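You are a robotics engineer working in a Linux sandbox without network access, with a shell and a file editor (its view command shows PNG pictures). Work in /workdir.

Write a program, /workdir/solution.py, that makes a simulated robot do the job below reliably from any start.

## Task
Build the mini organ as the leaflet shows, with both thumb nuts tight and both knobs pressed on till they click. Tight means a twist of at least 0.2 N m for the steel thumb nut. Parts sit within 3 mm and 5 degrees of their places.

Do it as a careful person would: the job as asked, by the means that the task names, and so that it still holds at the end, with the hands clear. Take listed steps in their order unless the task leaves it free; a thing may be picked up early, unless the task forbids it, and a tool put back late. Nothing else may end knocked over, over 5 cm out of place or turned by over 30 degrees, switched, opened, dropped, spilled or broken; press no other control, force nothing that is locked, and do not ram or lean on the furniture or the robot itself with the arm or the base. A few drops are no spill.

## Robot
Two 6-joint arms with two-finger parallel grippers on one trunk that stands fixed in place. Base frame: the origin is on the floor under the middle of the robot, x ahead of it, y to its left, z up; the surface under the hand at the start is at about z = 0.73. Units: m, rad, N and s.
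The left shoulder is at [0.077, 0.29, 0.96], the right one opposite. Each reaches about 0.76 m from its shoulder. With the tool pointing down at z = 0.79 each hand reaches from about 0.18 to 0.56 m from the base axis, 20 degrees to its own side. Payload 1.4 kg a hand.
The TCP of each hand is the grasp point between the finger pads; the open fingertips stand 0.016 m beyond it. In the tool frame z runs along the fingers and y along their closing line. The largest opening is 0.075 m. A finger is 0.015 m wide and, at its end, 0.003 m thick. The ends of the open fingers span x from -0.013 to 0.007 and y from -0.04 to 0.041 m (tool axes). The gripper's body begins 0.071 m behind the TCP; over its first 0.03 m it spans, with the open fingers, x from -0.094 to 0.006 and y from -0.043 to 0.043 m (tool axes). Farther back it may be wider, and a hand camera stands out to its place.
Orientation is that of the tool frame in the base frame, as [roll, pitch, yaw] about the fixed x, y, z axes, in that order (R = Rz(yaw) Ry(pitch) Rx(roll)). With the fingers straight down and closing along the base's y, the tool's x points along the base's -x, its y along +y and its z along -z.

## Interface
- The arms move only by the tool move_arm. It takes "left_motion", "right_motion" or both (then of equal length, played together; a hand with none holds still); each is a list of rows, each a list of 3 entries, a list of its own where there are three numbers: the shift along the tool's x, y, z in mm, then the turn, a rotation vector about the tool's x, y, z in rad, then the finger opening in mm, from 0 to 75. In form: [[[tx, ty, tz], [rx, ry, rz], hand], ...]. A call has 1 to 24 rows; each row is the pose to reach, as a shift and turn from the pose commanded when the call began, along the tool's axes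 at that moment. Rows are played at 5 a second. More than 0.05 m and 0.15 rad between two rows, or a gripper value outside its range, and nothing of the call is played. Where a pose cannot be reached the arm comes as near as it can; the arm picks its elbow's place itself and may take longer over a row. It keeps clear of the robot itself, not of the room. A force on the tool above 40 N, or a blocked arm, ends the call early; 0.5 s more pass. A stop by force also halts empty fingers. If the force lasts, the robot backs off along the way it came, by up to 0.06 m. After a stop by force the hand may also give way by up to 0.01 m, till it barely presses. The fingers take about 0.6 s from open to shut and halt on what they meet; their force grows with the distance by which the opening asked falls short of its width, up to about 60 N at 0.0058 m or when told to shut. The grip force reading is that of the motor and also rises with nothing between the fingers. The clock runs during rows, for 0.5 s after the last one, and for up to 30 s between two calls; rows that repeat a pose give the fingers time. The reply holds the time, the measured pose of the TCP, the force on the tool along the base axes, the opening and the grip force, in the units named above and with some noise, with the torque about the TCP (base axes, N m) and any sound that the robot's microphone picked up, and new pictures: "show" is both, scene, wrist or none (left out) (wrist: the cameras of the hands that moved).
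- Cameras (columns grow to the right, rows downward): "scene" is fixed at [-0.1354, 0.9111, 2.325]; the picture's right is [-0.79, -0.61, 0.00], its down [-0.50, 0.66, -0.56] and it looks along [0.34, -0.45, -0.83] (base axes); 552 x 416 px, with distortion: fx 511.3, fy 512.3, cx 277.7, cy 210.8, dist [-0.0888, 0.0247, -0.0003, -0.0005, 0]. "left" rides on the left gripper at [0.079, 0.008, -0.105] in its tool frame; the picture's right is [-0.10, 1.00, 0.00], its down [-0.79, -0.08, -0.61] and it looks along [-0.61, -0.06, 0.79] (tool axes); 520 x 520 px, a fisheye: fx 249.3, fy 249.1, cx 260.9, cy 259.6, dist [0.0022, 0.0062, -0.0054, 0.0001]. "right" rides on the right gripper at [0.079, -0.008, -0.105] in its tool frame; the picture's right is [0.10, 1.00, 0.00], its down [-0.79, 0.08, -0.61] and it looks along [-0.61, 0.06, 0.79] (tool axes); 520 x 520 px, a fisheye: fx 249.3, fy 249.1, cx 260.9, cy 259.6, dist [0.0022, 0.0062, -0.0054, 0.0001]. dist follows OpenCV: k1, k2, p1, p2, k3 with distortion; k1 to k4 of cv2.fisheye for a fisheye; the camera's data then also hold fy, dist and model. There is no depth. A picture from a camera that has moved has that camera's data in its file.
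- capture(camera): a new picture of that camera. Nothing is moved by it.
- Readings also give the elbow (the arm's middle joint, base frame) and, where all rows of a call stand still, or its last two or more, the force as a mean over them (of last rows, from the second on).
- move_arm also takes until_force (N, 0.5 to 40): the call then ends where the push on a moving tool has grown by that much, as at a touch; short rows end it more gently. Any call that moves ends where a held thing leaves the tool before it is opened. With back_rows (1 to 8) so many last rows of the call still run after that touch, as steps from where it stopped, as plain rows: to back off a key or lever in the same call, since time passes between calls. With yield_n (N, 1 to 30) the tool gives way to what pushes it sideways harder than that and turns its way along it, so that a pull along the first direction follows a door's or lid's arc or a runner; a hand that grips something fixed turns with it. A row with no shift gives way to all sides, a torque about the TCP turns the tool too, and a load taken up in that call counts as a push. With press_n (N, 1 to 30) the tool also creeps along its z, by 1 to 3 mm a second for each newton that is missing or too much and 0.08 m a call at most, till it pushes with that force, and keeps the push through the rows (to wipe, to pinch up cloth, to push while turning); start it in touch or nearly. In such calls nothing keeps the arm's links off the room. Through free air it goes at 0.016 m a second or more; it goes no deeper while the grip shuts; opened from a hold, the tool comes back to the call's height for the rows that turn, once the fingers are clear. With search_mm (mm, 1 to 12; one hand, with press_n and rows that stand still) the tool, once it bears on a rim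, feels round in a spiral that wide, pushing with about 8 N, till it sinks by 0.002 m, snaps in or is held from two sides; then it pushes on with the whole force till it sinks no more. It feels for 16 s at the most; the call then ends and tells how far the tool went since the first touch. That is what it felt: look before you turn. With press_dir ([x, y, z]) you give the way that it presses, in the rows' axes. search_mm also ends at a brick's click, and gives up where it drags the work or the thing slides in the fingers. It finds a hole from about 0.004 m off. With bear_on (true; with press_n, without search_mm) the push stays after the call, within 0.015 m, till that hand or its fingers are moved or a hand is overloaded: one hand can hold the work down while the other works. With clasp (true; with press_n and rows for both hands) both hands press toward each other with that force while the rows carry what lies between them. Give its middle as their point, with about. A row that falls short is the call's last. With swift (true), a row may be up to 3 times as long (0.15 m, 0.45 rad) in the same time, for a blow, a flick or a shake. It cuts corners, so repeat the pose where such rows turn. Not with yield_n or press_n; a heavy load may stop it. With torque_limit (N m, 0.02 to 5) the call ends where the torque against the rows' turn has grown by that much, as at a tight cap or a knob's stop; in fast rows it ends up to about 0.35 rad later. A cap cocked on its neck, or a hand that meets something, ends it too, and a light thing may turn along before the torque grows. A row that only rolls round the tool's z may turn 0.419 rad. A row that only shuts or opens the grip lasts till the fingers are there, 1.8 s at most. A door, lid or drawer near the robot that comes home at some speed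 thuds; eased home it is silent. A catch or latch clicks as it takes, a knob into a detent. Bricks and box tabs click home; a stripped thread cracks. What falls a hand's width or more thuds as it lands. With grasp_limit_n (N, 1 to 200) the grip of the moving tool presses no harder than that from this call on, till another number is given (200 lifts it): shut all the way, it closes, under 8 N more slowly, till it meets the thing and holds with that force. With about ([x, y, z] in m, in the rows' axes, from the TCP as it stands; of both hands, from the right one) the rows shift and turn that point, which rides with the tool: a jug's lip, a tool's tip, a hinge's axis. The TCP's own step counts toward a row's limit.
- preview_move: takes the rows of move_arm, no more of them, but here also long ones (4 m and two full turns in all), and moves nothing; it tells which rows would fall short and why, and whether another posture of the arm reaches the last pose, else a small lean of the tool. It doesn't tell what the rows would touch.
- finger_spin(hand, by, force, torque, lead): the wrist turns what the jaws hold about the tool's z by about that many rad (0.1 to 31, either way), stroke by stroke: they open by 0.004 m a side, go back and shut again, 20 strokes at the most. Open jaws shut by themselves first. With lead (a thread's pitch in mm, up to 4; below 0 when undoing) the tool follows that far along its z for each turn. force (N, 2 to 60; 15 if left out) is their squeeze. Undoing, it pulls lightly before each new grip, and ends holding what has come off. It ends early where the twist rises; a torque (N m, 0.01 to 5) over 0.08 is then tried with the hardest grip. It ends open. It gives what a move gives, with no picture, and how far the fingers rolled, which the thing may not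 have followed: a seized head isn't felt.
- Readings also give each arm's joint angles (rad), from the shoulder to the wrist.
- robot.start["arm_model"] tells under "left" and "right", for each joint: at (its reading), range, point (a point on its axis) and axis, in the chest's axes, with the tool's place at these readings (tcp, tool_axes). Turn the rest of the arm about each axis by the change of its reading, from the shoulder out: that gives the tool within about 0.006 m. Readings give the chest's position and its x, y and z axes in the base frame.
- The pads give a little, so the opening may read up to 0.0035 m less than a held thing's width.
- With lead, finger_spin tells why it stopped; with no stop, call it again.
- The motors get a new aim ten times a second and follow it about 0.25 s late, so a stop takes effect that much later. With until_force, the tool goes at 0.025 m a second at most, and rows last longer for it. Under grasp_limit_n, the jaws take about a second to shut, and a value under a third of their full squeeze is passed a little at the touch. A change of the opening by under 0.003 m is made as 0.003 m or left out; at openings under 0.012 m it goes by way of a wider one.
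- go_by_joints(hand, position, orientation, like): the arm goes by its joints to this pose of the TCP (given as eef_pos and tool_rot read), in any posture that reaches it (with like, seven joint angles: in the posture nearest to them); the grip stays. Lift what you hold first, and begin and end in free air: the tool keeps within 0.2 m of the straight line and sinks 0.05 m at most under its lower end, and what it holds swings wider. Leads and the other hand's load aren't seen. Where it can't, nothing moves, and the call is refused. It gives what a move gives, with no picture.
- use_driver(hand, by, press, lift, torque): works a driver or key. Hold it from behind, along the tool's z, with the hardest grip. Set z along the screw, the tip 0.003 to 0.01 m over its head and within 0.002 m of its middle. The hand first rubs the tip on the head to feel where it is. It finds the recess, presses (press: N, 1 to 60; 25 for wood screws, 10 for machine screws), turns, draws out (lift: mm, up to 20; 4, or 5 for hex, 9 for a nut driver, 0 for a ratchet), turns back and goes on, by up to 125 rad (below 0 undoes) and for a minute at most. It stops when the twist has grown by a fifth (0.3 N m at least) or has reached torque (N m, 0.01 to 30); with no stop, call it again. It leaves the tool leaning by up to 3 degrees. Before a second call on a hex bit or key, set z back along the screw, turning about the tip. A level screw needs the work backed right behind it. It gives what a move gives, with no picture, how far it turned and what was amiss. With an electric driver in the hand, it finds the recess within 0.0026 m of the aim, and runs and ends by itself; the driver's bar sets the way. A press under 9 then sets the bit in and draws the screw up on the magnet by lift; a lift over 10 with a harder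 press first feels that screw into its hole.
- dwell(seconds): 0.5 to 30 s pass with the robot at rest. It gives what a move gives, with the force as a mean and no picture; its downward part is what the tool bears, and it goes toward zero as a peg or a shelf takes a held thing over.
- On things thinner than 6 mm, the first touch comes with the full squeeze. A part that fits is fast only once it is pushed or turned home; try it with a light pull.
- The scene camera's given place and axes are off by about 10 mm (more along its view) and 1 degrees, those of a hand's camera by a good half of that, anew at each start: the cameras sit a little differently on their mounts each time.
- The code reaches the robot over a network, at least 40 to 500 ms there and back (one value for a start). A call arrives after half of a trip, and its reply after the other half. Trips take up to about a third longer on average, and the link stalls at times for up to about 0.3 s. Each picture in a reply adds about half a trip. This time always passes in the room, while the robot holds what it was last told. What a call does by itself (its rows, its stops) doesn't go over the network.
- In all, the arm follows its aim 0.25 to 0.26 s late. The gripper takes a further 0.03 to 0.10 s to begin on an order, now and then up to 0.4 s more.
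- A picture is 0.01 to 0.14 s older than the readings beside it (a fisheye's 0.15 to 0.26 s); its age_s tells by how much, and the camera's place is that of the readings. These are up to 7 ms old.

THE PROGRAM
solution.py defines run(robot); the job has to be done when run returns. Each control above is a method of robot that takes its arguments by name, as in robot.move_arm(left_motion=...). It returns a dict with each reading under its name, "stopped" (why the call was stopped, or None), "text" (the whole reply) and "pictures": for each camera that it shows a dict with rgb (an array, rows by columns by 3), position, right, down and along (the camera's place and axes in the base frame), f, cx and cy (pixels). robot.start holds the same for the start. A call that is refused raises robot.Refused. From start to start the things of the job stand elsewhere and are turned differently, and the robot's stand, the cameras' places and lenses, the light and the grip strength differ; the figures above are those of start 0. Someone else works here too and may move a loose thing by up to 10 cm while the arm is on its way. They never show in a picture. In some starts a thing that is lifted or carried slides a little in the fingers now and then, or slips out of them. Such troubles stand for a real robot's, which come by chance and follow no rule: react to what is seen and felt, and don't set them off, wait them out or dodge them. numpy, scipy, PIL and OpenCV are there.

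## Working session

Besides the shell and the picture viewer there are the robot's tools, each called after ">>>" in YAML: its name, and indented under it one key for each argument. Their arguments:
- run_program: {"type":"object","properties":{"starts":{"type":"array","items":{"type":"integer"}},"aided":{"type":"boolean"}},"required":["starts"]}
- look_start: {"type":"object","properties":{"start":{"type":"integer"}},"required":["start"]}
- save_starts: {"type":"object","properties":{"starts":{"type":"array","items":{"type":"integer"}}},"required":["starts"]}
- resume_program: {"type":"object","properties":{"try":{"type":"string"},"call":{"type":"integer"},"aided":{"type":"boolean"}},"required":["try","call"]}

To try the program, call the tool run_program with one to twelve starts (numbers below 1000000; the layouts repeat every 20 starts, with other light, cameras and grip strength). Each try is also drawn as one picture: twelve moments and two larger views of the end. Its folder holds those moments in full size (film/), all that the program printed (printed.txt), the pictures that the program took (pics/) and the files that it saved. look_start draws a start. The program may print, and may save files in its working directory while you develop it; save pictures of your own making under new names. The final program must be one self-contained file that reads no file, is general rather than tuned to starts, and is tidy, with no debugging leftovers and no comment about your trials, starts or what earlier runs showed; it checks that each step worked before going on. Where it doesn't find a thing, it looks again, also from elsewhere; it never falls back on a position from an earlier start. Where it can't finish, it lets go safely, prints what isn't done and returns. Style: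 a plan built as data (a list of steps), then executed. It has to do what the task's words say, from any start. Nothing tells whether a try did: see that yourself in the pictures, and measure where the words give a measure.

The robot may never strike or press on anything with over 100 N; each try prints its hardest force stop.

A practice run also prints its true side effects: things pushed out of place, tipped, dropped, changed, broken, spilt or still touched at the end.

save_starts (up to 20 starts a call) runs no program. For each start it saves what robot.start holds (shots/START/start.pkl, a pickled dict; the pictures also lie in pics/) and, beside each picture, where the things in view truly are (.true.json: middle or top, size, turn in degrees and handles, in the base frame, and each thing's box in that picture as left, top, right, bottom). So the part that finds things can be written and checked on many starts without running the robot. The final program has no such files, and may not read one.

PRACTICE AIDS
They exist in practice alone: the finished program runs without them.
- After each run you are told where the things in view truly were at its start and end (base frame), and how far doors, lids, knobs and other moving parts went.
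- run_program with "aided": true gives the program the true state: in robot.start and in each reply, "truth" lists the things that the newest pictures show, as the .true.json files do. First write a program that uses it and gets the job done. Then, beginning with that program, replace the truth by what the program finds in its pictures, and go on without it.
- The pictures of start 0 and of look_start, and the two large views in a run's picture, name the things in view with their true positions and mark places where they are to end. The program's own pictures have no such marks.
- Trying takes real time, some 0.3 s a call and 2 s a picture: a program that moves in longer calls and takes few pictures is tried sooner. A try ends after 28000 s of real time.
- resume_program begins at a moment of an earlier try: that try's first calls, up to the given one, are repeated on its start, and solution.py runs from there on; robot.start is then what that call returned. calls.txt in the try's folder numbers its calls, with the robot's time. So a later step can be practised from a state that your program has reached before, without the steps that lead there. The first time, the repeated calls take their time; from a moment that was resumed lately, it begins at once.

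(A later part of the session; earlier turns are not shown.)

```bash
cd /workdir; cat src/80_worker.py src/85_handling.py src/90_plan.py
```

```text
# ---------------------------------------------------------------- looking around

class Watcher:
    """Both arms, and what they know about the scene."""

    # Places to look at on each side, from the case as it is first found: ahead, outward, and the outward yaw.
    SURVEY = [(-60, 40, -20), (-110, 130, -70), (-100, 250, 0), (-90, 390, 50), (70, 390, 10), (70, 250, -30)]

    def __init__(self, robot):
        self.belief = Belief()
        self.scene = Scene(self.belief)
        self.arms = [Arm(robot, self.belief, name) for name in ('left', 'right')]

    def look(self, arm, target=None, search=False):
        """Learns from a picture. It is searched for all things if asked, and otherwise for those just lost."""
        look, known = Look(self.scene, arm, arm.picture()), len(self.scene.things)
        if arm.finger_views < 6 and arm.gap > WIDE_OPEN - 2:
            look.follow_fingers()
        look.follow_all(target)
        if not self.scene.case:
            look.discover_case()
        if search and self.scene.case:
            self.scene.mat.add(look.view, arm.camera)
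            look.discover(PATCHES[1:])
        elif len(self.scene.things) < known:
            look.discover(self.scene.missing())
        return look

    def give_way_to(self, arm):
        for other in self.arms:
            if other is not arm:
                other.park()

    def look_at(self, arm, place, yaw, search=True):
        tool = arm.viewpoint(place, yaw)
        if tool is not None:
            self.give_way_to(arm)
            arm.opening = WIDE_OPEN
            arm.travel(tool, show='wrist')
            self.look(arm, search=search)

    def survey(self):
        for y, x in itertools.product((30, 180, -150), (420, 520, 320)):
            if not self.scene.case:
                self.look_at(self.arms[y < 0], (x, y), 0, search=False)
        if not self.scene.case:
            raise Stuck('the case is not to be seen')
        middle = self.scene.case.pose[:2, 3]
        for arm in self.arms:
            for ahead, outward, yaw in self.SURVEY:
                self.look_at(arm, middle + (ahead, outward * arm.side), yaw * DEG * arm.side)
        self.scene.surveyed = True
        self.search(self.scene.mat.tour(), lambda: not self.scene.missing())

    def look_down_on(self, place):
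        self.look_at(self.arms[int(place[1] < 0)], self.scene.mat.nearest(place), 0)

    def verify(self):
        """Looks again, from elsewhere, at what has only been seen from one place. Of too many, those off the mat go."""
        for thing in self.scene.loose():
            place = self.scene.mat.nearest(thing.pose[:3, 3])
            for aside in ((0, 0, 0), (-80, 0, 0), (0, -80 * np.sign(place[1]), 0)):
                if thing in self.scene.things and not thing.sure:
                    note('verify', thing.kind, thing.pose[:2, 3])
                    self.look_down_on(place + aside)
            if thing in self.scene.things and not thing.sure:
                self.scene.forget(thing)
        for thing in sorted(self.scene.loose(), key=lambda thing: len(thing.seen_from)):
            if self.scene.mat.inside(thing.pose[:3, 3]) < 0 < sum(map(self.scene.surplus, look_alikes(thing.part))):
                self.scene.forget(thing)

    def search(self, places, found):
        """Looks at one place after the other till the test is met."""
        self.verify()
        for place in places:
            if not found():
                note('search', place, [p.kinds[0] for p in self.scene.missing()])
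                self.look_down_on(place)
                self.verify()

    def search_after_loss(self):
        """Looks around the place where a thing was last lost."""
        place, self.scene.last_loss = self.scene.last_loss, None
        if place is not None:
            self.search(place[:2] + [(0, 0), (60, 90), (-60, 90), (-60, -90), (60, -90)], lambda: not self.scene.missing())

    def look_closely(self, thing):
        thing.best_view = 0.
        self.look_down_on(thing.pose[:3, 3])

    def find(self, part):
        """The loose things that are a certain part. If none is known, its look-alikes and then all places are looked at."""
        self.search_after_loss()
        for thing in sorted(self.scene.loose(), key=lambda thing: thing.best_view):
            if not self.scene.loose(part) and thing.part in look_alikes(part) and self.scene.surplus(thing.part) > 0:
                self.look_closely(thing)
        self.search(self.scene.mat.tour(), lambda: any(len(thing.failed_grasps) != 3 for thing in self.scene.loose(part)))
        if not self.scene.loose(part):
            raise Stuck(f'no {part} is to be seen')
        return self.scene.loose(part)


# ---------------------------------------------------------------- handling things

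class Handler(Watcher):
    """Takes things up and puts them down."""

    GRIPS = {'strip': 18, 'board': 40}

    def __init__(self, robot):
        super().__init__(robot)
        self.planner, self.last_move = Planner(self.scene, self.arms), None

    def approach(self, move):
        """Brings the open fingers to both sides of a thing; False if it is not as it was thought to be."""
        arm, thing, planned = move.arm, move.thing, move.thing.pose
        self.give_way_to(arm)
        arm.opening = WIDE_OPEN
        top = apply(planned, thing.shape.corners)[:, 2].max() - apply(planned @ move.taken, (0, 0, FINGER_TIP))[2]
        near = move.taken @ shift(z=(min(top, 20) + 6) / (planned @ move.taken)[2, 2])
        for way, tool, height in ((arm.travel, move.taken, HOVER), (arm.go, near, 0)):
            way(aloft(thing.pose @ tool, height), show='wrist')
            found, miss = thing in self.look(arm, thing).found, arm.miss(aloft(thing.pose @ tool, height))
            note('pick', thing.kind, found, 'moved', offset(planned, thing.pose) / spread(1, 1), 'miss', miss)
            if not found or length(miss) > 0.2 * height + 13 or (abs(offset(planned, thing.pose)) > spread(10, 12)).any():
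                return False
            arm.opening, room = self.planner.opening(thing, thing.pose, move.taken, move.grasp.width)
            if height and (room < 5 or arm.strain(thing.pose @ [near, move.taken]).max() > 1):
                arm.set_fingers(arm.opening)
        for _ in range(2):
            if abs(arm.miss(thing.pose @ near) @ arm.pose[:3, 1]) > 0.5 * room:
                arm.go(thing.pose @ near @ shift(z=2))
        arm.go(thing.pose @ move.taken, touching=True)
        return length(arm.miss(thing.pose @ move.taken)) < 4

    def pick(self, move):
        """Takes hold of a thing, and tells whether that worked."""
        arm, thing, width = move.arm, move.thing, move.grasp.width
        if self.approach(move):
            origin = thing.pose
            arm.set_fingers(0, grasp_limit_n=self.GRIPS.get(thing.part, 55))
            error = offset(arm.pose @ shift(z=FINGER_TIP), thing.pose @ move.taken @ shift(z=FINGER_TIP))
            note('shut', error / spread(1, 1), 'gap %.1f of %.1f' % (arm.gap, width), arm.reply[arm.name + '_grip_force'])
            if -4 < arm.gap - width < 2:
                slid = nudged(shift(z=FINGER_TIP), error * (1, 0, 1, 0, 1, 0)) @ shift(z=-FINGER_TIP)
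                doubt = spread((0.4, 0.4, 1), (0.3, 0.3, 0.7)) if thing.kind == 'black key' else spread((0.7, 0.7, 1), 1)
                thing.pass_to(arm, slid @ inverse(move.grasp.tool), doubt)
                self.last_move, thing.failed_grasps = move._replace(place=origin), []
                inward = thing.part in ROUND and self.planner.plan_inward(arm, thing)
                if inward:
                    arm.go(*inward)
                    note('inward', (arm.pose - inward[0])[:3, 3])
                return True
            arm.set_fingers(max(arm.gap, width) + 7)
            self.belief.loosen(thing, Scene.FLAT)
        note('PICK FAILED', thing.kind)
        arm.rise()
        thing.best_view = 0.
        thing.failed_grasps.append(move.taken)
        if len(thing.failed_grasps) > 5 and thing in self.scene.loose():
            self.scene.forget(thing)
        return False

    def carry(self, move, way, frame, **options):
        """Moves the held thing to a pose in one of the arm's ways, and looks at it there."""
        arm, thing = move.arm, move.thing
        way(frame @ inverse(self.as_held(move)), show='wrist', **options)
        if arm.gap < move.grasp.width - 5:
            self.scene.forget(thing)
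            raise Stuck(f'the {thing.part} has slipped out of the fingers')
        look = self.look(arm)
        note('carry', 'FT'[thing in look.found] + 'FT'[self.scene.case in look.found], offset(inverse(move.grasp.tool), thing.local) / spread(1, 1), *(['at', offset(self.scene.case.pose @ move.seat, thing.pose) / spread(1, 1)] if move.seat is not None else []))
        return look

    @staticmethod
    def slide(move):
        """How the held thing has shifted and turned between the pads."""
        pads = shift(*PADS)
        return offset(pads, move.thing.local @ move.grasp.tool @ pads)

    def as_held(self, move):
        """The thing's pose in the hand, without a wide swing, which setting it down undoes."""
        slide, pads = self.slide(move), shift(*PADS)
        if length(slide[3:]) < 10 * DEG:
            return move.thing.local
        return pads @ shift(*slide[:3]) @ inverse(move.grasp.tool @ pads)

    def put(self, move):
        """Puts the held thing down on the mat. One that was toppled is let go leaning, and falls upright."""
        arm, thing, place = move.arm, move.thing, move.place @ move.grasp.rest
        self.carry(move, arm.travel, shift(z=45) @ place)
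        arm.go(shift(z=-0.8) @ place @ inverse(self.as_held(move)), touching=True)
        resting, righted = arm.pose @ self.as_held(move) @ inverse(move.grasp.rest), move.grasp.outcome != thing.kind
        arm.set_fingers(move.grasp.width + 8 if righted else self.planner.opening(thing, place, move.grasp.tool, move.grasp.width)[0])
        thing.kind, thing.best_view = move.grasp.outcome, 0. if righted else thing.best_view
        thing.pass_to(None, flat(*resting[:2, 3], MAT_TOP, heading(resting)), Scene.FLAT if righted else spread((2, 2, 0.3), (0.3, 0.3, 2)))
        if righted:
            arm.go(arm.pose @ shift(z=-30))
        arm.rise(show='wrist')
        self.look(arm)

    def free_hands(self):
        """Puts down what is still held, and raises both hands."""
        move = self.last_move
        if move and move.thing.parent is move.arm and move.thing in self.scene.things:
            if move.thing is self.scene.case:
                self.leave_case(move)
            else:
                self.put(self.planner.plan_put([move._replace(cost=0)], [], []) or move)
        for arm in self.arms:
            if arm.pose[2, 3] < TRAVEL_HEIGHT - 15:
                arm.set_fingers(arm.gap + 6)
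                arm.rise()

    def rake(self, move):
        arm, thing = move.arm, move.thing
        self.give_way_to(arm)
        arm.opening = WIDE_OPEN
        arm.travel(aloft(thing.pose @ move.taken, HOVER), show='wrist')
        if thing in self.look(arm, thing).found:
            step = (move.place - thing.pose)[:2, 3]
            arm.go(thing.pose @ move.taken, touching=True)
            arm.go(shift(*step + 12 * unit(step)) @ thing.pose @ move.taken, pace=15, touching=True)
            thing.pass_to(None, move.place, spread((6, 6, 0.3), (0.3, 0.3, 5)))
            arm.go(shift(*-6 * unit(step), 25) @ arm.pose)
            self.look_at(arm, move.place[:2, 3], 0)

    def pull(self, move):
        """Draws the case over the mat."""
        arm, case = move.arm, move.thing
        goal = move.place @ inverse(case.local)
        arm.go(goal, push=4 * unit((goal - arm.pose)[:3, 3]), pace=12)
        note('pulled', arm.miss(goal), offset(goal, arm.pose)[3:] / DEG, arm.reply[arm.name + '_contact_force'])
        arm.go(shift(*arm.miss(goal)[:2]) @ goal, touching=True)
        self.leave_case(move)

    def leave_case(self, move):
        arm, case = move.arm, move.thing
        case.pass_to(None, flat(*case.pose[:2, 3], MAT_TOP, heading(case.pose)), spread((5, 5, 0.2), (0.1, 0.1, 4)))
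        arm.set_fingers(move.grasp.width + 10)
        arm.rise()
        self.look_at(arm, case.pose[:2, 3] - (40, 0), 0, search=False)
        note('case at', case.pose[:3, 3], heading(case.pose) / DEG)


# ---------------------------------------------------------------- the plan

Step = namedtuple('Step', 'name action arguments')
ATTEMPTS = 4


def make_plan():
    """The steps of the leaflet, in its order."""
    notes = ['low C', 'D', 'E', 'F', 'G', 'A', 'B', 'high C']
    whites = {'C/F key': (0, 3), 'D/G/A key': (1, 4, 5), 'E/B key': (2, 6), 'high C key': (7,)}
    sides = (('left', 1), ('right', -1))
    return [
        Step('find the parts', Builder.survey, ()),
        Step('draw the case within reach', Builder.bring_near, ()),
        Step('lay the board in', Builder.insert, ('board', shift(SHAFT_X, 0, 16.2))),
        Step('lay the contact strip in', Builder.insert, ('strip', shift(-29, 0, 12))),
        Step('draw the case on, now that there is more room', Builder.bring_near, ()),
        *(Step(f'put the {notes[number]} key on its pins', Builder.insert, (part, shift(-14.1, WHITE_PLACES[number], 20)))
          for part, numbers in whites.items() for number in numbers),
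        *(Step(f'put black key {number} on its pins', Builder.insert, ('black key', shift(9.3, y, 20)))
          for number, y in enumerate(BLACK_PLACES, 1)),
        Step('put the cover on', Builder.insert, ('cover', shift(STUD_X, 0, 42.8))),
        *(Step(f'screw the {name} thumb nut tight', Builder.screw_on, (shift(STUD_X, side * STUD_Y, 54.8),)) for name, side in sides),
        *(Step(f'press the {name} knob on', Builder.press_on, (shift(SHAFT_X + 0.8, side * SHAFT_Y, 56.6),)) for name, side in sides),
    ]


def attempt(robot, builder, step):
    """Tries a step a few times, each time with free hands, and tells whether it got done."""
    for _ in range(ATTEMPTS):
        try:
            builder.free_hands()
            step.action(builder, *step.arguments)
            return True
        except (Stuck, robot.Refused) as trouble:
            note('STUCK', trouble)
            print(f'Trouble with "{step.name}": {trouble}')
    return False


def run(robot):
    builder, plan = Builder(robot), make_plan()
    while plan and attempt(robot, builder, plan[0]):
        plan.pop(0)
    attempt(robot, builder, Step('take the hands away', Builder.give_way_to, (None,)))
    print('Not done: ' + '; '.join(step.name for step in plan) if plan else 'The organ is built.')
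```

```bash
cd /workdir; cat src/88_building.py
```

```text
# ---------------------------------------------------------------- building

class Builder(Handler):
    """Fits the parts into the case."""

    # How far over its seat a part first meets the pins that guide it, and where these enter it.
    ENTRIES = {'board': (7, [(0, 66, 0), (0, -66, 0)]), 'strip': (3.5, [(0, 85, 0), (0, -85, 0)]),
               **dict.fromkeys(WHITE_KEYS, (21, [(58.1, 0, 0), (-51.9, 0, 0)])), 'black key': (21, [(BLACK_HOLE, 0, 0), (-46, 0, 0)]),
               'cover': (23, [(0, STUD_Y, 0), (0, -STUD_Y, 0)]), 'nut': (8, [(0, 0, 0)]), 'knob': (9.5, [(0, 0, 0)])}
    # Where a part is aimed, from its seat, each time that it has not gone on.
    AIMS = np.array([(0, 0), (0, 0), (-2, 1), (2, -1)])
    ZIGZAG = np.array([(7 * (-1) ** (number // 2), y) for number, y in enumerate(np.linspace(-3.5, 3.5, 21))])
    SEATED = spread((0.5, 0.5, 1.5), 0.7)
    # The height at which a nut meets its thread, the opening that clears it, and the twist aimed at (N m).
    THREAD, AROUND_NUT, TIGHT = 5., 38., 0.38

    def clear_way(self, thing, place):
        """Puts aside all that lies between a thing and a place, the largest first, and tells whether that worked."""
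        for _ in range(14):
            self.search_after_loss()
            others = sorted(self.planner.in_the_way(thing, place), key=lambda other: -other.shape.radius)
            move = next(filter(None, (self.choose([other], None, [self.planner.swept(thing, place)])
                                      for other in others if other is not self.scene.case)), None)
            if not move:
                return not others
            if self.pick(move):
                self.put(move)
        return False

    def bring_near(self):
        """Draws the case to where both hands can work on it from above, if there is room for that."""
        place = self.planner.handy_place()
        note('handy', place[:2, 3], 'from', self.scene.case.pose[:2, 3])
        for _ in range(3):
            if length((place - self.scene.case.pose)[:2, 3]) > 9 and self.clear_way(self.scene.case, place):
                move = self.planner.plan_pull(place)
                if move and self.pick(move):
                    self.pull(move)

    def choose(self, things, seat, reserved=()):
        move = None
        for thing in things:
            move = self.planner.plan(thing, seat, reserved, move.cost if move else np.inf) or move
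        note('PLAN', move and (move.thing.kind, move.thing.pose[:2, 3].round().tolist(), move.arm.name, 'cost %.1f' % move.cost, apply(move.grasp.tool, (0, 0, 16)).round().tolist(), 'pitch %.0f' % (np.arcsin(-move.grasp.tool[2, 0]) / DEG), move.place is not None and move.place[:2, 3].round().tolist()))
        return move

    def fetch(self, part, seat):
        """Takes up a part so that it can be seated, and tells how.

        One that is out of reach is first looked at and freed of its neighbours, then raked nearer.
        """
        looked = False
        for _ in range(10):
            things = self.find(part)
            move = self.choose(things, seat)
            if not move and not looked:
                self.look_closely(things[0])
                self.clear_way(things[0], things[0].pose)
                looked = True
            elif not move:
                move = self.planner.plan_rake(things[0])
                note('RAKE', move and move.place[:2, 3])
                if not move or not self.clear_way(move.thing, move.place):
                    self.search(self.scene.mat.tour(), lambda: self.scene.loose(part) != things)
                    raise Stuck(f'the {part} cannot be reached')
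                self.rake(move)
            elif self.pick(move):
                if move.place is None:
                    return move
                self.put(move)
        raise Stuck(f'the {part} could not be taken up')

    def over_seat(self, move, height, aim=(0, 0)):
        return self.scene.case.pose @ shift(*aim, height) @ move.seat

    def misfit(self, move):
        """Where the thing's holes are, from their places on the seat, along the axes of the case."""
        return apply(inverse(self.scene.case.pose) @ move.thing.pose - move.seat, self.ENTRIES[move.thing.kind][1])

    def bring_over(self, part, seat):
        """Fetches a part and holds it well over its seat."""
        move = self.fetch(part, seat)
        look = self.carry(move, move.arm.travel, self.over_seat(move, self.ENTRIES[part][0] + 28))
        if move.thing not in look.found or length(self.misfit(move)[0, :2]) > 20:
            look = self.carry(move, move.arm.travel, self.over_seat(move, self.ENTRIES[part][0] + 28, (-20, 0)))
        if (abs(self.slide(move)) > spread((12, 5, 7), 10)).any():
            raise Stuck(f'the {part} has slid in the fingers')
        return move

    def set_on(self, move, goes_on):
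        """Lines the held thing up just over its pins, and tries one aim after the other till it goes on.

        The strip is always rubbed in, since its rails are too low to tell surely whether it rests on them.
        """
        kind = move.thing.kind
        for number, aim in enumerate(self.AIMS):
            for height in (4, 3, 2.5):
                self.carry(move, move.arm.go, self.over_seat(move, self.ENTRIES[kind][0] + height, aim))
                if abs(self.misfit(move)[:, :2] - aim).max() < 1.1:
                    break
            if goes_on(move, aim) and kind != 'strip':
                return
            note('RUB', kind, self.misfit(move).ravel())
            self.rub(move, aim + self.ZIGZAG * (-1) ** number)
            if goes_on(move, aim):
                return
            note('NOT ON', kind, self.misfit(move).ravel())
            move.arm.go(shift(z=self.ENTRIES[kind][0] + 7 - self.misfit(move)[:, 2].mean()) @ move.arm.pose, touching=True)
        move.thing.best_view = 0.
        raise Stuck(f'the {kind} does not go on')

    def rub(self, move, aims):
        """Rubs the held thing lightly over the tips of its pins, so that it drops on where they meet its holes."""
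        thing, height = move.thing, self.misfit(move)[:, 2].mean()
        touch = apply(thing.local, self.ENTRIES[thing.kind][1][0] if thing.kind in KEYS else (0, 0, 0))
        move.arm.sweep([self.over_seat(move, height, aim) @ inverse(thing.local) for aim in aims], -1.1 * UP, touch)
        self.belief.loosen(self.scene.case, spread((1.5, 1.5, 0), (0, 0, 0.7)))

    def lower(self, move, aim):
        """Lowers the held thing onto its pins, as far as the fingers have room, and tells whether it went down."""
        entry = self.ENTRIES[move.thing.kind][0]
        held = move.grasp._replace(tool=inverse(move.thing.local))
        drop = min(self.planner.drop(move.thing, move.seat, held, np.arange(0, entry / 2, 1.5)), entry / 2)
        for height in [entry - 7] * (entry > 15) + [drop - 1]:
            self.carry(move, move.arm.go, self.over_seat(move, height, aim), touching=True)
            if self.misfit(move)[:, 2].max() > max(1.15 * height + 3, np.clip(entry - 3.5, 2, 6)):
                return False
        return True

    def let_go(self, move):
        move.thing.pass_to(self.scene.case, move.seat, self.SEATED)
        move.arm.set_fingers(move.grasp.width + 4)

    def off_seat(self, move):
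        """Raises the hand, and tells how far from its seat the thing is seen; endless if it is plainly not there."""
        move.arm.rise(show='wrist')
        look = self.look(move.arm, move.thing)
        match = look.matches.get(move.thing)
        note('SEATED', move.thing.kind, move.thing in look.found, offset(move.seat, move.thing.local) / spread(1, 1))
        if match and match.shown > 0.5 and match.paint < 0.2 and match.edges < 0.45:
            return np.inf
        return abs(self.misfit(move) * (1, 1, 0.4 if move.thing.kind == 'strip' else 1)).max()

    def press(self, move, force):
        """Presses on top of a thing that has been let go, with the fingers shut."""
        arm, tool = move.arm, self.over_seat(move, 0) @ move.grasp.tool
        tips = apply(move.grasp.tool, (0, 0, FINGER_TIP))
        depth = 60 * (1 - move.thing.shape.entries(tips + 60 * UP, tips[None]).min().clip(0, 1))
        arm.set_fingers(0)
        arm.go(shift(z=depth + 16) @ tool)
        for push in (0, force, 0):
            arm.go(shift(z=depth) @ tool, push=-push * UP, touching=True)
        move.thing.pass_to(self.scene.case, move.seat, self.SEATED)

    def confirm(self, move):
        """Checks that a thing is on its seat. If it is not, it counts as loose again."""
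        distance, thing = self.off_seat(move), move.thing
        if distance > 5:
            thing.pass_to(None, thing.pose, spread(2, 2))
            if np.isinf(distance):
                self.scene.forget(thing)
            raise Stuck(f'the {thing.kind} is not on its seat')

    def insert(self, part, seat):
        move = self.bring_over(part, seat)
        self.set_on(move, self.lower)
        self.let_go(move)
        if self.off_seat(move) > 2.5:
            self.press(move, 4)
            self.confirm(move)
        move.thing.pass_to(self.scene.case, shift(z=(move.seat - move.thing.local)[2, 3]) @ move.thing.local, spread(0.4, 0.3))

    def click(self, move, aim):
        """Lowers the held knob onto its shaft and presses, and tells whether it has clicked."""
        arm = move.arm
        arm.sounds = ''
        if self.lower(move, aim):
            tool = shift(z=-1) @ arm.pose
            for force in (18, 27):
                if 'snap' not in arm.sounds:
                    arm.go(tool, push=-force * UP)
                    note('pushed', arm.reply[arm.name + '_contact_force'], arm.sounds)
            arm.go(tool, touching=True)
        return 'snap' in arm.sounds

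    def press_on(self, seat):
        move = self.bring_over('knob', seat)
        self.set_on(move, self.click)
        self.let_go(move)
        move.arm.rise()

    def set_nut_on(self, seat):
        """Sets a nut on the start of its thread. It first touches the cover, to learn at what height it hangs."""
        move = self.bring_over('nut', seat)
        arm, beside = move.arm, (0, -24 * np.sign(seat[1, 3]))

        def touch(height, aim):
            arm.go(self.over_seat(move, height, aim) @ inverse(move.thing.local), touching=True)
            self.carry(move, arm.go, self.over_seat(move, height, aim), push=-2.5 * UP)
            note('touch', arm.reading[2, 3], arm.reply[arm.name + '_contact_force'])
            return arm.reading, arm.joints

        def meets_thread(_, wanted):
            aim = wanted - (0.5, 0)
            for number in range(3):
                if number:
                    aim = aim + 0.6 * (wanted - self.misfit(move)[0, :2]).clip(-2, 2)
                    arm.go(self.over_seat(move, 11, aim) @ inverse(move.thing.local), touching=True)
                height = (arm.corrected(*touch(self.THREAD, aim)) - arm.corrected(*level))[2, 3]
                if length(self.misfit(move)[0, :2]) > 6:
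                    return False
                if height < self.THREAD - 2.2:
                    move.thing.kind = UPTURNED['nut']
                    self.last_move = self.last_move._replace(grasp=move.grasp._replace(outcome=UPTURNED['nut']))
                    raise Stuck('the nut is upside down')
                if height < self.THREAD + 2.2:
                    return True
            return False

        self.carry(move, arm.go, self.over_seat(move, 11, beside))
        level = touch(0, beside)
        link = carrier(inverse(move.thing.pose)) @ (move.thing.sway() - self.scene.case.sway())
        self.belief.observe(link[2:3], -self.misfit(move)[:, 2], np.array([0.3]))
        arm.go(shift(z=13) @ arm.pose)
        self.set_on(move, meets_thread)
        move.thing.pass_to(self.scene.case, shift(z=self.THREAD) @ seat, spread((0.3, 0.3, 1), 0.5))
        arm.go(arm.pose, touching=True)
        arm.set_fingers(self.AROUND_NUT)
        return move.thing

    def screw_on(self, seat):
        """Puts a nut on its stud, unless one is there, and turns it down stroke by stroke till it is tight."""
        there = [thing for thing in self.scene.things if thing.parent is self.scene.case and thing.kind == 'nut'
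                 and length((thing.local - seat)[:2, 3]) < 10]
        nut = there[0] if there else self.set_nut_on(seat)
        strokes = self.planner.plan_strokes(apply(self.scene.case.pose @ seat, (0, 0, 8.5)))
        if not strokes:
            raise Stuck('the nut cannot be reached for turning')
        arm, axis, first, last = strokes
        tool_at = partial(around_nut, axis)
        note('STROKES', arm.name, first, last, 'lean', lean(axis) / DEG)
        if length(arm.miss(tool_at(first))) > 20 or lean(inverse(axis) @ arm.pose) < 172 * DEG:
            self.give_way_to(arm)
            arm.opening = self.AROUND_NUT
            arm.travel(tool_at(first, 30), show='wrist')
            self.look(arm, nut)
            arm.go(tool_at(first, 18))
        height, stiff = self.THREAD, False
        for _ in range(int(60 / (first - last)) + 6):
            now = (first + last) / 2 + wrapped(heading(arm.pose) + np.pi - (first + last) / 2)
            arm.opening = self.AROUND_NUT
            arm.sweep([tool_at(yaw, 0.6 * height + 1) for yaw in steps_between(now, first, 0.3)], show='wrist')
            height = self.nut_height(arm, nut, seat)
            arm.opening = 0
            if height > (3 if stiff else (first - last) / (2 * np.pi) + 0.65):
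                arm.sweep([tool_at(yaw, 0.6 * height - 0.5) for yaw in steps_between(first, last, 0.3)], grasp_limit_n=15)
                stiff = arm.twist > 0.085
                note('stroke', 'twist %.2f gap %.1f' % (arm.twist, arm.gap), arm.miss(tool_at(last, 0.6 * height - 0.5)))
            elif self.tighten(arm, tool_at, first, last):
                arm.set_fingers(self.AROUND_NUT)
                arm.rise(show='wrist')
                self.look(arm, nut)
                return
        raise Stuck('the nut does not get tight')

    def nut_height(self, arm, nut, seat):
        """How far over its seat a nut stands on its stud."""
        for lift in (20, 40, 0):
            self.belief.loosen(nut, spread((0, 0, 1), 0))
            if nut in self.look(arm, nut).found and length((nut.local - seat)[:2, 3]) < 4:
                note('NUT', (nut.local - seat)[:3, 3], self.scene.case.pose[:2, 3], heading(self.scene.case.pose) / DEG)
                return float(np.clip((nut.local - seat)[2, 3], 0, self.THREAD + 1))
            note('NUT not seen')
            arm.go(shift(z=lift) @ arm.pose, show='wrist')
        self.scene.forget(nut)
        raise Stuck('the nut has come off its stud')

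    def tighten(self, arm, tool_at, first, last):
        """Turns slowly, with a hard grip and pressing the case down, and tells whether the twist got high enough."""
        push = -7 * UP
        arm.sweep([tool_at(first)], push=push, grasp_limit_n=55)
        free = arm.sweep([tool_at(yaw) for yaw in steps_between(first, max(first - 2.1, last + 0.6), 0.1)], push=push, torque_limit=0.2)
        note('slow', free, 'twist %.2f gap %.1f' % (arm.twist, arm.gap), arm.reply[arm.name + '_contact_force'])
        stop = heading(arm.pose) + np.pi
        for number in range(0 if free and arm.twist < 0.12 else 9):
            arm.sweep([tool_at(stop - 0.07 * (number + 1))], push=push)
            note('lean', 'twist %.2f gap %.1f' % (arm.twist, arm.gap), 'turned %.2f' % wrapped(stop - heading(arm.pose) - np.pi))
            if arm.twist > self.TIGHT or number > 1 and arm.twist < 0.1:
                break
        tight = arm.twist > self.TIGHT - 0.07 and arm.gap > 20
        arm.sweep([tool_at(heading(arm.pose) + np.pi)])
        return tight
```

```bash
cd /workdir; cat src/50_scene.py
```

```text
# ---------------------------------------------------------------- the scene

class Mat:
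    """The outline of the mat, gathered from all pictures."""

    CELL, BORDER = 4., 37.

    def __init__(self):
        self.cells = np.dstack(np.meshgrid(np.arange(0, 900, self.CELL), np.arange(-800, 800, self.CELL), MAT_TOP))
        self.votes = np.zeros(self.cells.shape[:2])
        self.frame, self.half = shift(z=MAT_TOP), np.full(2, 1000.)

    def add(self, view, camera):
        points = apply(inverse(camera), self.cells)
        pixels = view.project(points)
        vote = view.read(view.chances['mat'], pixels) - view.read(view.chances['table'] + 0.2 * view.chances['pale'], pixels)
        steepness = (camera[2, 3] - MAT_TOP) / np.linalg.norm(points, axis=2)
        self.votes += (vote - 0.1) * view.holds(pixels) * (steepness - 0.45).clip(0) / (points ** 2).sum(2)
        solid = cv2.morphologyEx((self.votes > 0).astype(np.uint8), cv2.MORPH_OPEN, np.ones((3, 3), np.uint8))
        count, labels, stats, _ = cv2.connectedComponentsWithStats(solid)
        large = 1 + np.flatnonzero(stats[1:, cv2.CC_STAT_AREA] > 400)
        if len(large):
            middle, size, angle = cv2.minAreaRect(self.cells[np.isin(labels, large), :2].astype(np.float32))
            self.frame, self.half = flat(*middle, MAT_TOP, angle * DEG), np.array(size) / 2

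    def inside(self, points):
        """How far the points lie inside the outline."""
        return (self.half - abs(apply(inverse(self.frame), points)[..., :2])).min(-1)

    def nearest(self, place, margin=0):
        """The point of the mat, without a margin of it, that is nearest to a place."""
        local = apply(inverse(self.frame), (*place[:2], MAT_TOP))[:2]
        return apply(self.frame, (*local.clip(margin - self.half, self.half - margin), 0))

    def floor(self, points):
        return MAT_TOP - MAT_THICKNESS * (self.inside(points) < -2)

    def outward(self, point):
        """The direction from the point to the nearest edge."""
        local = apply(inverse(self.frame), point)[:2]
        axis = np.argmin(self.half - abs(local))
        return self.frame[:3, axis] * np.sign(local[axis])

    def supports(self, shape, frame):
        """Whether a thing can lie so: against the mat's edge, or level on the table, which goes on behind the mat."""
        middle = apply(frame, shape.middle)
        if abs(frame[2, :3]).max() < np.cos(4 * DEG):
            return self.inside(apply(frame, shape.corners)).max() > -6
        return self.inside(middle) > -self.BORDER or self.outward(middle)[0] > 0.7

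    def tour(self):
        """Places to look at, first along the edges at the sides, then along the others, then between them."""
        places = apply(self.frame, list(itertools.product(*(np.linspace(-h, h, 1 + round(h / 85)) for h in self.half - 25), [0])))
        return sorted(places, key=lambda place: (-round(abs(place[1] - self.frame[1, 3]) / (1.7 * self.half.max())),
                                                 self.inside(place) > 50, place[1] < 0))


class Scene:
    """The things that have been found, kept up to date from the pictures."""

    FLAT = spread((4, 4, 0.3), (0.3, 0.3, 4))

    def __init__(self, belief):
        self.belief, self.mat, self.things = belief, Mat(), []
        self.last_loss, self.surveyed, self.lost_over_case = None, False, set()

    @property
    def case(self):
        return next((thing for thing in self.things if thing.kind == 'case'), None)

    def loose(self, part=None):
        return [thing for thing in self.things if not thing.parent and thing.kind != 'case' and part in (None, thing.part)]

    def surplus(self, part):
        return sum(thing.part == part for thing in self.things) - PARTS[part]

    def missing(self):
        """The patches of the parts of which fewer have been found than the job has."""
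        return [patch for patch in PATCHES[1:] if sum(map(self.surplus, patch.kinds)) < 0]

    def forget(self, thing):
        self.last_loss = thing.pose[:3, 3] if thing.sure else self.last_loss
        self.things.remove(thing)
        self.belief.dismiss(thing)
        if thing.sure and thing.pose[2, 3] > MAT_TOP + 8 and self.over_case(thing.pose[:3, 3], 40):
            self.lost_over_case.add(thing.part)

    def over_case(self, place, margin=0):
        return bool(self.case) and (abs(apply(inverse(self.case.pose), place)) < self.case.shape.high + margin)[:2].all()

    def work_height(self, points):
        """How high over the mat the case and what is fitted into it reach, under each of the points."""
        feet, far = points * (1, 1, 0) + MAT_TOP * UP, 1e5
        shares = [thing.shape.entries(apply(back, self.case.pose[:3, 3] + far * UP), apply(back, feet)).min(0)
                  for thing in self.things if self.case in (thing, thing.parent) for back in [inverse(thing.pose)]]
        return far * (1 - np.min(shares, axis=0).clip(0, 1))

    def restings(self, kind, frame):
        """The ways in which a thing may lie near a level frame: (pose, its deviations)."""
        shape, place = SHAPES[kind], frame[:3, 3]
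        along = np.eye(3)[0 if PART_OF[kind] in KEYS else 1]
        inside = 99 if kind == 'case' else self.mat.inside(place)
        edge = np.cross(UP, self.mat.outward(place))
        turns = 1 if kind in ('case', 'strip', 'board', *STANDING_ROUND) else 10 if PART_OF[kind] in ROUND else 2
        tips = np.array([] if inside > 8 else [0] * int(inside > -Mat.BORDER - 8) if kind in TOPPLED else [0, 5, 25, 45])
        level = self.FLAT * ((2.5, 2.5, 1, 1, 1, 1) if kind == 'case' else (1, 1, 1, 1, 1, 3) if turns > 2 else 1)
        raised = np.median(self.work_height(apply(frame, shape.points))) if self.over_case(place) else 0
        if raised > 5 and PART_OF[kind] not in ROUND:
            raised, level = raised + 2, spread(4, 4)

        def lowered(axes, floor):
            middle = axes @ shape.middle
            return pose((place[0] - middle[0], place[1] - middle[1], floor - (shape.corners @ axes[2]).min()), axes)

        for yaw in np.arange(turns) * 2 * np.pi / turns:
            axes = frame[:3, :3] @ rot(yaw * UP)
            if inside > -6:
                yield lowered(axes, MAT_TOP + raised), level
            for angle in tips * DEG:
                tipped = lowered(rot(edge * angle) @ axes, MAT_TOP - MAT_THICKNESS)
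                points = apply(tipped, np.vstack([shape.points, shape.corners]))
                overlap = self.mat.inside(points[points[:, 2] < MAT_TOP]).max()
                if angle == 0 and overlap < 6 and self.mat.supports(shape, shift(*-10 * self.mat.outward(place)) @ tipped):
                    yield tipped, level
                elif angle > 0 and abs(overlap) < 4 + 3 / angle and kind in ROUND:
                    yield tipped, spread(3, (10, 10, 1))
                elif angle > 0 and abs(overlap) < 4 + 3 / angle and abs(tipped[2, :3] @ along) < 0.2:
                    yield tipped, spread(3, 3 + 6 * along)


Sighting = namedtuple('Sighting', 'score kind resting deviations match')


class Look:
    """All that is learnt from one picture."""

    NOISE = np.diag(spread(0.2, 0.1) ** 2)
    # How far a held thing may creep in the fingers from one picture to the next.
    CREEP = {**dict.fromkeys(PARTS, spread((0.35, 0.35, 0.5), 0.5)), **dict.fromkeys(ROUND, spread((0.15, 0.15, 0.6), 0.3)),
             'black key': spread((0.05, 0.05, 0.3), 0.05)}

    def __init__(self, scene, hand, picture):
        self.scene, self.belief, self.hand = scene, scene.belief, hand
        self.view = View(picture, hand.balance, hand.camera)
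        self.fingers = finger_shape(round(hand.gap), hand.side)
        self.matches, self.found = {}, set()

    def covers(self, *but):
        back = inverse(self.hand.camera)
        return [(self.fingers, inverse(self.hand.mount))] + [
            (thing.shape, back @ thing.pose) for thing in self.scene.things if thing not in but]

    def noise(self, thing):
        """The covariance of a match's own error. Small round things, and dark ones in the dark fingers, are hard to place."""
        if thing.part not in ROUND and (thing.kind, thing.parent) != ('black key', self.hand):
            return self.NOISE
        along, across, tilt = (8, 0, 4) if thing.part in ROUND else (8, 0.7, 2)
        top = shift(z=12)
        sight = np.r_[along * unit((inverse(thing.pose @ top) @ self.hand.camera)[:3, 3]), 0, 0, 0]
        return self.NOISE + carrier(top) @ (np.outer(sight, sight) + np.diag(spread(across, tilt) ** 2)) @ carrier(top).T

    def match(self, shape, frame, sway, noise, covers):
        link = carrier(inverse(frame)) @ (sway - self.hand.camera_sway())
        doubt = link @ self.belief.doubt @ link.T + noise
        if shape is SHAPES['case']:
            doubt = 2 * doubt + np.diag(doubt.diagonal())
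        return Match(self.view, shape, inverse(self.hand.camera) @ frame, doubt, covers).fit(), link

    def follow_fingers(self):
        match, link = self.match(self.fingers, self.hand.pose, self.hand.sway(), np.diag(spread(0.5, 0.5) ** 2), [])
        if match.edges > 0.45 and match.paint > 0.75 and match.clear > 0.6:
            self.belief.learn(link, match, np.diag(spread(0.7, 0.7) ** 2))
            self.hand.finger_views += 1

    @staticmethod
    def believable(kind, match, expected=False):
        """Whether a match is good enough. For a thing that is expected there, good edges make up for doubtful paint."""
        least = {'black key': (0.35, 0.55), 'board': (0.42, 0.35), 'case': (0.45, 0.45),
                 'nut': (0.55, 0.35), 'nut upside down': (0.55, 0.35), 'nut on its side': (0.45, 0.4)}
        edges, paint = least.get(kind, (0.5, 0.5))
        paint -= expected * np.clip(match.edges - 0.5, 0, paint / 2)
        return match.visible and match.edges > edges and match.paint > paint and match.surprise < 5

    def follow(self, thing, slips=(spread((5, 5, 0.3), (0.3, 0.3, 4)),), bearer=None):
        """Looks for a thing where it is expected, then as if it or its bearer had slipped. None if it is out of sight."""
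        covers, noise = self.covers(thing), self.noise(thing)
        least = 0.15 if self.scene.case in (thing, thing.parent) else 0.3
        for slip in (np.zeros(6), *slips):
            match, link = self.match(thing.shape, thing.pose, thing.sway(), noise + np.diag(slip ** 2), covers)
            if not slip.any() and (not match.visible or match.shown < least):
                return None
            unmoved = self.matches.setdefault(thing, match)
            doubtful = slip.any() and (match.shown < 1.5 * least or bearer and match.edges < unmoved.edges + 0.2)
            if self.believable(thing.kind, match, not slip.any()) and not doubtful:
                self.belief.loosen(bearer or thing, 3 * slip)
                self.belief.learn(link, match, noise)
                self.matches[thing] = match
                self.found.add(thing)
                thing.seen_from.append(self.hand.camera[:3, 3])
                return True
        return False

    def follow_all(self, target):
        """Follows the case or its cover, the target and what is held or lies near, and forgets what is plainly gone."""
        eye, case = self.hand.camera[:3, 3], self.scene.case
        if case:
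            covers = [thing for thing in self.scene.things if thing.parent is case and thing.kind == 'cover' and thing is not target]
            self.follow(covers[0] if covers else case, bearer=case)
        for thing in self.scene.things:
            if thing.parent is self.hand and thing.kind in PARTS:
                self.belief.loosen(thing, self.CREEP[thing.kind])
                self.follow(thing, (spread((1.5, 1.5, 3), 3), spread(5, 8)))
        for thing in sorted(self.scene.loose(), key=lambda thing: length(thing.pose[:3, 3] - eye)):
            sight = eye - thing.pose[:3, 3]
            if thing in self.scene.things and (thing is target or length(sight) < 420 and unit(sight)[2] > 0.5):
                found = self.follow(thing)
                if found:
                    self.check_ends(thing)
                    self.reconsider(thing)
                elif found is False and self.is_gone(thing):
                    self.scene.forget(thing)
        if target and target.parent is case:
            self.follow(target, (spread(3, 3),))

    def is_gone(self, thing):
        """Whether a thing that has not been found should have been, and no stranger of its paint is in front of it."""
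        match = self.matches[thing]
        return match.shown > 0.8 and match.detail > 0.6 * thing.best_view and match.clear > 0.3

    def sighting(self, kind, resting, deviations, covers):
        """How well a thing that lies so explains the picture, or None if it is not convincing."""
        match = self.match(SHAPES[kind], resting, 0, np.diag(deviations ** 2), covers)[0]
        if not self.believable(kind, match) or match.clear < 0.6:
            return None
        if kind in ('nut', *UPTURNED.values()) and match.holes < 0.3:
            return None
        mat, least = self.scene.mat, {'black key': 1.28, 'nut on its side': 1.36}.get(kind, 1.45)
        least += 0.17 * (kind == 'black key' and self.scene.over_case(resting[:3, 3], 10))
        score = match.score - 0.07 * lean(resting) - 0.04 * (kind in UPTURNED.values())
        if kind != 'case' and mat.inside(resting[:3, 3]) <= 0:
            outward, least = mat.outward(resting[:3, 3]), 1.45
            if (PART_OF[kind] in KEYS and match.ends < 0.35 or not mat.supports(SHAPES[kind], self.hand.camera @ match.pose)
                    or match.ground() < (0.75 if kind in TOPPLED and PART_OF[kind] not in WHITE_KEYS and outward[0] > 0.7 else 0.3)):
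                return None
            score += 0.12 * outward @ (resting @ TOPPLED[kind].frame)[:3, 2] if kind in TOPPLED else 0
        return Sighting(score, kind, resting, deviations, match) if score > least else None

    def identify(self, parts, frames, but=None):
        """The best of all parts and ways to lie at the frames, if any. Toppled ones are tried where there is cause."""
        covers, found = self.covers(but), []
        settled = Counter(thing.part for thing in self.scene.things if thing.sure and self.scene.mat.inside(thing.pose[:3, 3]) > 0)
        lacking = any(settled[part] < PARTS[part] for part in parts)
        standing = [*parts, *(UPTURNED[part] for part in parts if part in ROUND and self.scene.surveyed)]
        for kinds in (standing, [kind for kind in TOPPLED if TOPPLED[kind].turned in parts]):
            found += filter(None, (self.sighting(kind, resting, deviations, covers)
                                   for kind in kinds for frame in frames for resting, deviations in self.scene.restings(kind, frame)
                                   if unit(self.hand.camera[:3, 3] - resting[:3, 3]) @ resting[:3, 2] > 0.4))
            if any(sighting.score > 1.7 for sighting in found) or not (self.scene.surveyed and (but or found or lacking)):
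                break
        return max(found, key=lambda sighting: sighting.score, default=None)

    def unexplained(self, *but):
        """A mask of the pixels that show neither the robot nor a thing already found."""
        mask = self.view.open.copy()
        for shape, frame in self.covers(*but):
            points = apply(frame, shape.points)
            pixels = self.view.project(points).round().astype(np.int32)
            for number in np.unique(shape.owner[points[:, 2] > 0]):
                outline = cv2.convexHull(pixels[(shape.owner == number) & (points[:, 2] > 0)])
                cv2.fillConvexPoly(mask, outline, 0)
        return cv2.erode(mask, np.ones((3, 3), np.uint8))

    def patches(self, patch, free, raised=0):
        """Level frames, on the mat or raised on the case, at which a paint fills free pixels; the likeliest first."""
        _, paint, heights, xs, ys, margin, ground = patch
        cell, size = 2., 400
        corner = self.hand.camera[:2, 3] + 80 * self.hand.camera[:2, 2] - cell * size / 2
        cells = np.dstack(np.meshgrid(*(corner[:, None] + cell * np.arange(size)), MAT_TOP + raised)).astype(np.float32)
        tables = [cv2.resize(self.view.project(apply(inverse(self.hand.camera), cells[2::5, 2::5] + height * UP)), (size, size))
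                  for height in heights]
        seen = np.min([self.view.read(free, pixels) for pixels in tables], axis=0)
        seen *= unit(self.hand.camera[:3, 3] - cells)[..., 2] > 0.55
        painted = np.min([self.view.read(self.view.chances[paint], pixels) for pixels in tables], axis=0) * seen
        half = np.array([np.ptp(xs), np.ptp(ys)]) / 2
        stride = int(np.clip(half.min() / 8, 1, 4))
        spots = np.argwhere(cv2.blur(painted, (int(half.min()) * 2 - 3,) * 2)[::stride, ::stride] > 0.25) * stride
        places = cells[tuple(spots.T)]
        spots = spots[abs(self.scene.work_height(places) - raised) < 11 if raised else self.scene.mat.inside(places) > -110].reshape(-1, 2)
        if not len(spots):
            return
        filled = np.array(list(itertools.product(*(np.linspace(-h, h, int(np.clip(h / 5, 3, 14))) for h in half))))
        rim = np.array([p for p in itertools.product(*(np.linspace(-h, h, int(np.clip(h / 8, 3, 10))) for h in half + margin))
                        if (abs(np.array(p)) > half + margin - 0.1).sum() == 1])
        yaws = np.arange(0, np.pi, max(5 * DEG, 8 / half.max()))
        ends = abs(rim[:, half.argmax()]) > half.max()

        def mean_at(image, points, yaw):
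            steps = np.round(points @ rot(yaw * UP)[:2, :2].T / cell).astype(int) @ (1, size)
            return image.take(steps[:, None] + spots @ (size, 1), mode='clip').mean(0)

        guessed = painted + 0.3 * (1 - seen)
        scores = np.array([mean_at(guessed, filled, yaw) - 0.8 * mean_at(painted, rim[~ends], yaw)
                           - 0.2 * mean_at(painted, rim[ends], yaw) for yaw in yaws])
        yaws, scores, places = yaws[scores.argmax(0)], scores.max(0), cells[tuple(spots.T)]
        for _ in range(25):
            best = scores.argmax()
            if scores[best] < (0.3 if paint == 'green' else 0.45):
                return
            frame = flat(*places[best], yaws[best])
            around = self.view.project(apply(inverse(self.hand.camera) @ frame, np.c_[rim, np.full(len(rim), heights[-1])]))[None]
            open_to_view = self.view.read(free, around)
            needed = ground * open_to_view.sum() * (0.5 if -Mat.BORDER < self.scene.mat.inside(places[best]) < 0 else 1)
            if (self.view.read(self.view.chances['ground'], around) * open_to_view).sum() >= needed:
                yield frame
            scores[(abs(apply(inverse(frame), places)[:, :2]) < half + margin + 3).all(1)] = 0

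    def gaps_in_border(self):
        """The middles and lengths of the stretches where something unknown hides the table next to the mat."""
        mat, free = self.scene.mat, self.unexplained()
        for side in range(4):
            edge = mat.frame @ turn(z=side * np.pi / 2) @ shift(y=mat.half[1 - side % 2])
            along = np.arange(-mat.half[side % 2] - 8, mat.half[side % 2] + 9, 2.)
            points = apply(edge, np.outer(along, (1, 0, 0)) + (0, 5, -2))
            pixels = self.view.project(apply(inverse(self.hand.camera), points))[None]
            seen = (self.view.read(free, pixels)[0] > 0.5) & (unit(self.hand.camera[:3, 3] - points)[:, 2] > 0.6)
            hidden = seen & (self.view.read(self.view.chances['grey'], pixels)[0] > 0.4)
            for first, last in np.flatnonzero(np.diff(np.r_[0, hidden, 0])).reshape(-1, 2):
                yield edge @ shift(along[first:last].mean()), 2. * (last - first)

    def discover(self, patches):
        """Adds the things that the picture shows and that are not yet known."""
        for patch in patches:
            for frame in self.patches(patch, self.unexplained()):
                self.consider(patch.kinds, [frame])
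            if self.scene.lost_over_case & set(patch.kinds):
                self.discover_on_case(patch)
        for frame, extent in list(self.gaps_in_border()):
            for patch in patches:
                if patch.paint in ('pale', 'black') and abs(extent - np.ptp(patch.xs) - 12) < 0.3 * np.ptp(patch.xs) + 11:
                    self.consider(patch.kinds, [frame @ shift(y=out) for out in (3, 12, 21)])

    def discover_on_case(self, patch):
        """Looks for a missing part on the floor of the case, on the keys and on the cover."""
        alike = [kind for other in PATCHES if other.paint == patch.paint for kind in other.kinds]
        free = self.unexplained(*(thing for thing in self.scene.things if thing not in self.scene.loose() and thing.kind not in alike))
        for raised in (14, 36, 55):
            for frame in itertools.islice(self.patches(patch._replace(ground=0), free, raised), 4):
                if patch in self.scene.missing():
                    self.consider(patch.kinds, [frame])

    def discover_case(self):
        for frame in itertools.islice(self.patches(PATCHES[0], self.unexplained()), 1):
            frames = [frame @ turn(z=yaw * DEG) @ shift(-np.mean(PATCHES[0].xs)) for yaw in range(0, 360, 15)]
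            self.consider(('case',), frames)

    def consider(self, kinds, frames):
        sighting = self.identify(kinds, frames)
        if sighting and sighting.match.shown > (0.5 if kinds == ('case',) else 0.7) and self.has_room(sighting):
            self.adopt(sighting)

    def has_room(self, sighting):
        points = apply(self.hand.camera @ sighting.match.pose, SHAPES[sighting.kind].points)
        things = self.scene.loose() if sighting.resting[2, 3] > MAT_TOP + 10 else self.scene.things
        return all((thing.shape.bounds.distance(apply(inverse(thing.pose), points)) < 0.5).mean() < 0.2 for thing in things)

    def adopt(self, sighting, seen_from=()):
        free = np.where(sighting.deviations > spread(1, 1), spread(100, 30), sighting.deviations)
        thing = Thing(self.belief, sighting.kind, sighting.resting, free)
        self.belief.learn(carrier(inverse(thing.pose)) @ (thing.sway() - self.hand.camera_sway()), sighting.match, self.NOISE)
        for other in self.scene.loose():
            if thing.shape.bounds.distance(apply(inverse(thing.pose) @ other.pose, [other.shape.middle])) < 0:
                self.scene.forget(other)
        self.scene.things.append(thing)
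        self.matches[thing] = sighting.match
        thing.best_view, thing.seen_from = self.telling(thing.kind, sighting.match), [*seen_from, self.hand.camera[:3, 3]]

    def check_ends(self, thing):
        """Moves a long thing along its length, if it fits clearly better there."""
        slide = np.zeros(3) if thing.part in ROUND else self.matches[thing].slide()
        sighting = slide.any() and self.sighting(thing.kind, thing.pose @ shift(*slide), Scene.FLAT / 2, self.covers(thing))
        if sighting and sighting.match.score > self.matches[thing].score + 0.12:
            thing.correct(np.r_[slide, 0, 0, 0])
            self.belief.loosen(thing, Scene.FLAT)
            self.follow(thing)

    @staticmethod
    def telling(kind, match):
        """How well a view shows which way round a thing lies.

        Of most things on their side only the faces tell that, and a hole is not dark to an eye straight over it.
        """
        if PART_OF[kind] == 'black key':
            return match.detail * (kind in TOPPLED or unit(abs(match.eye) - (BLACK_HOLE, 0, 0))[2] < np.cos(10 * DEG))
        facing = abs(unit(match.eye) @ TOPPLED[kind].frame[:3, 2]) if kind.endswith('side') else 0.4
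        return match.detail * np.clip(4 * facing - 0.6, 0, 1.2)

    def reconsider(self, thing):
        """Decides anew what a thing is and which way round it lies, in the best view so far or if its hole is amiss."""
        match = self.matches[thing]
        telling = self.telling(thing.kind, match)
        amiss = thing.kind == 'black key' and match.holes < 0.35 and telling > 0.65 * thing.best_view
        if (telling > 1.15 * thing.best_view or amiss) and match.shown > 0.85:
            thing.best_view = max(telling, thing.best_view)
            level = flat(*apply(thing.pose, thing.shape.middle)[:2], MAT_TOP, heading(thing.pose))
            sighting = self.identify(look_alikes(thing.part), [level], thing)
            other = sighting and (sighting.kind != thing.kind or length(offset(thing.pose, sighting.resting)[3:]) > 1)
            if other and sighting.score > match.score:
                self.scene.forget(thing)
                self.found.discard(thing)
                self.adopt(sighting, thing.seen_from)
```

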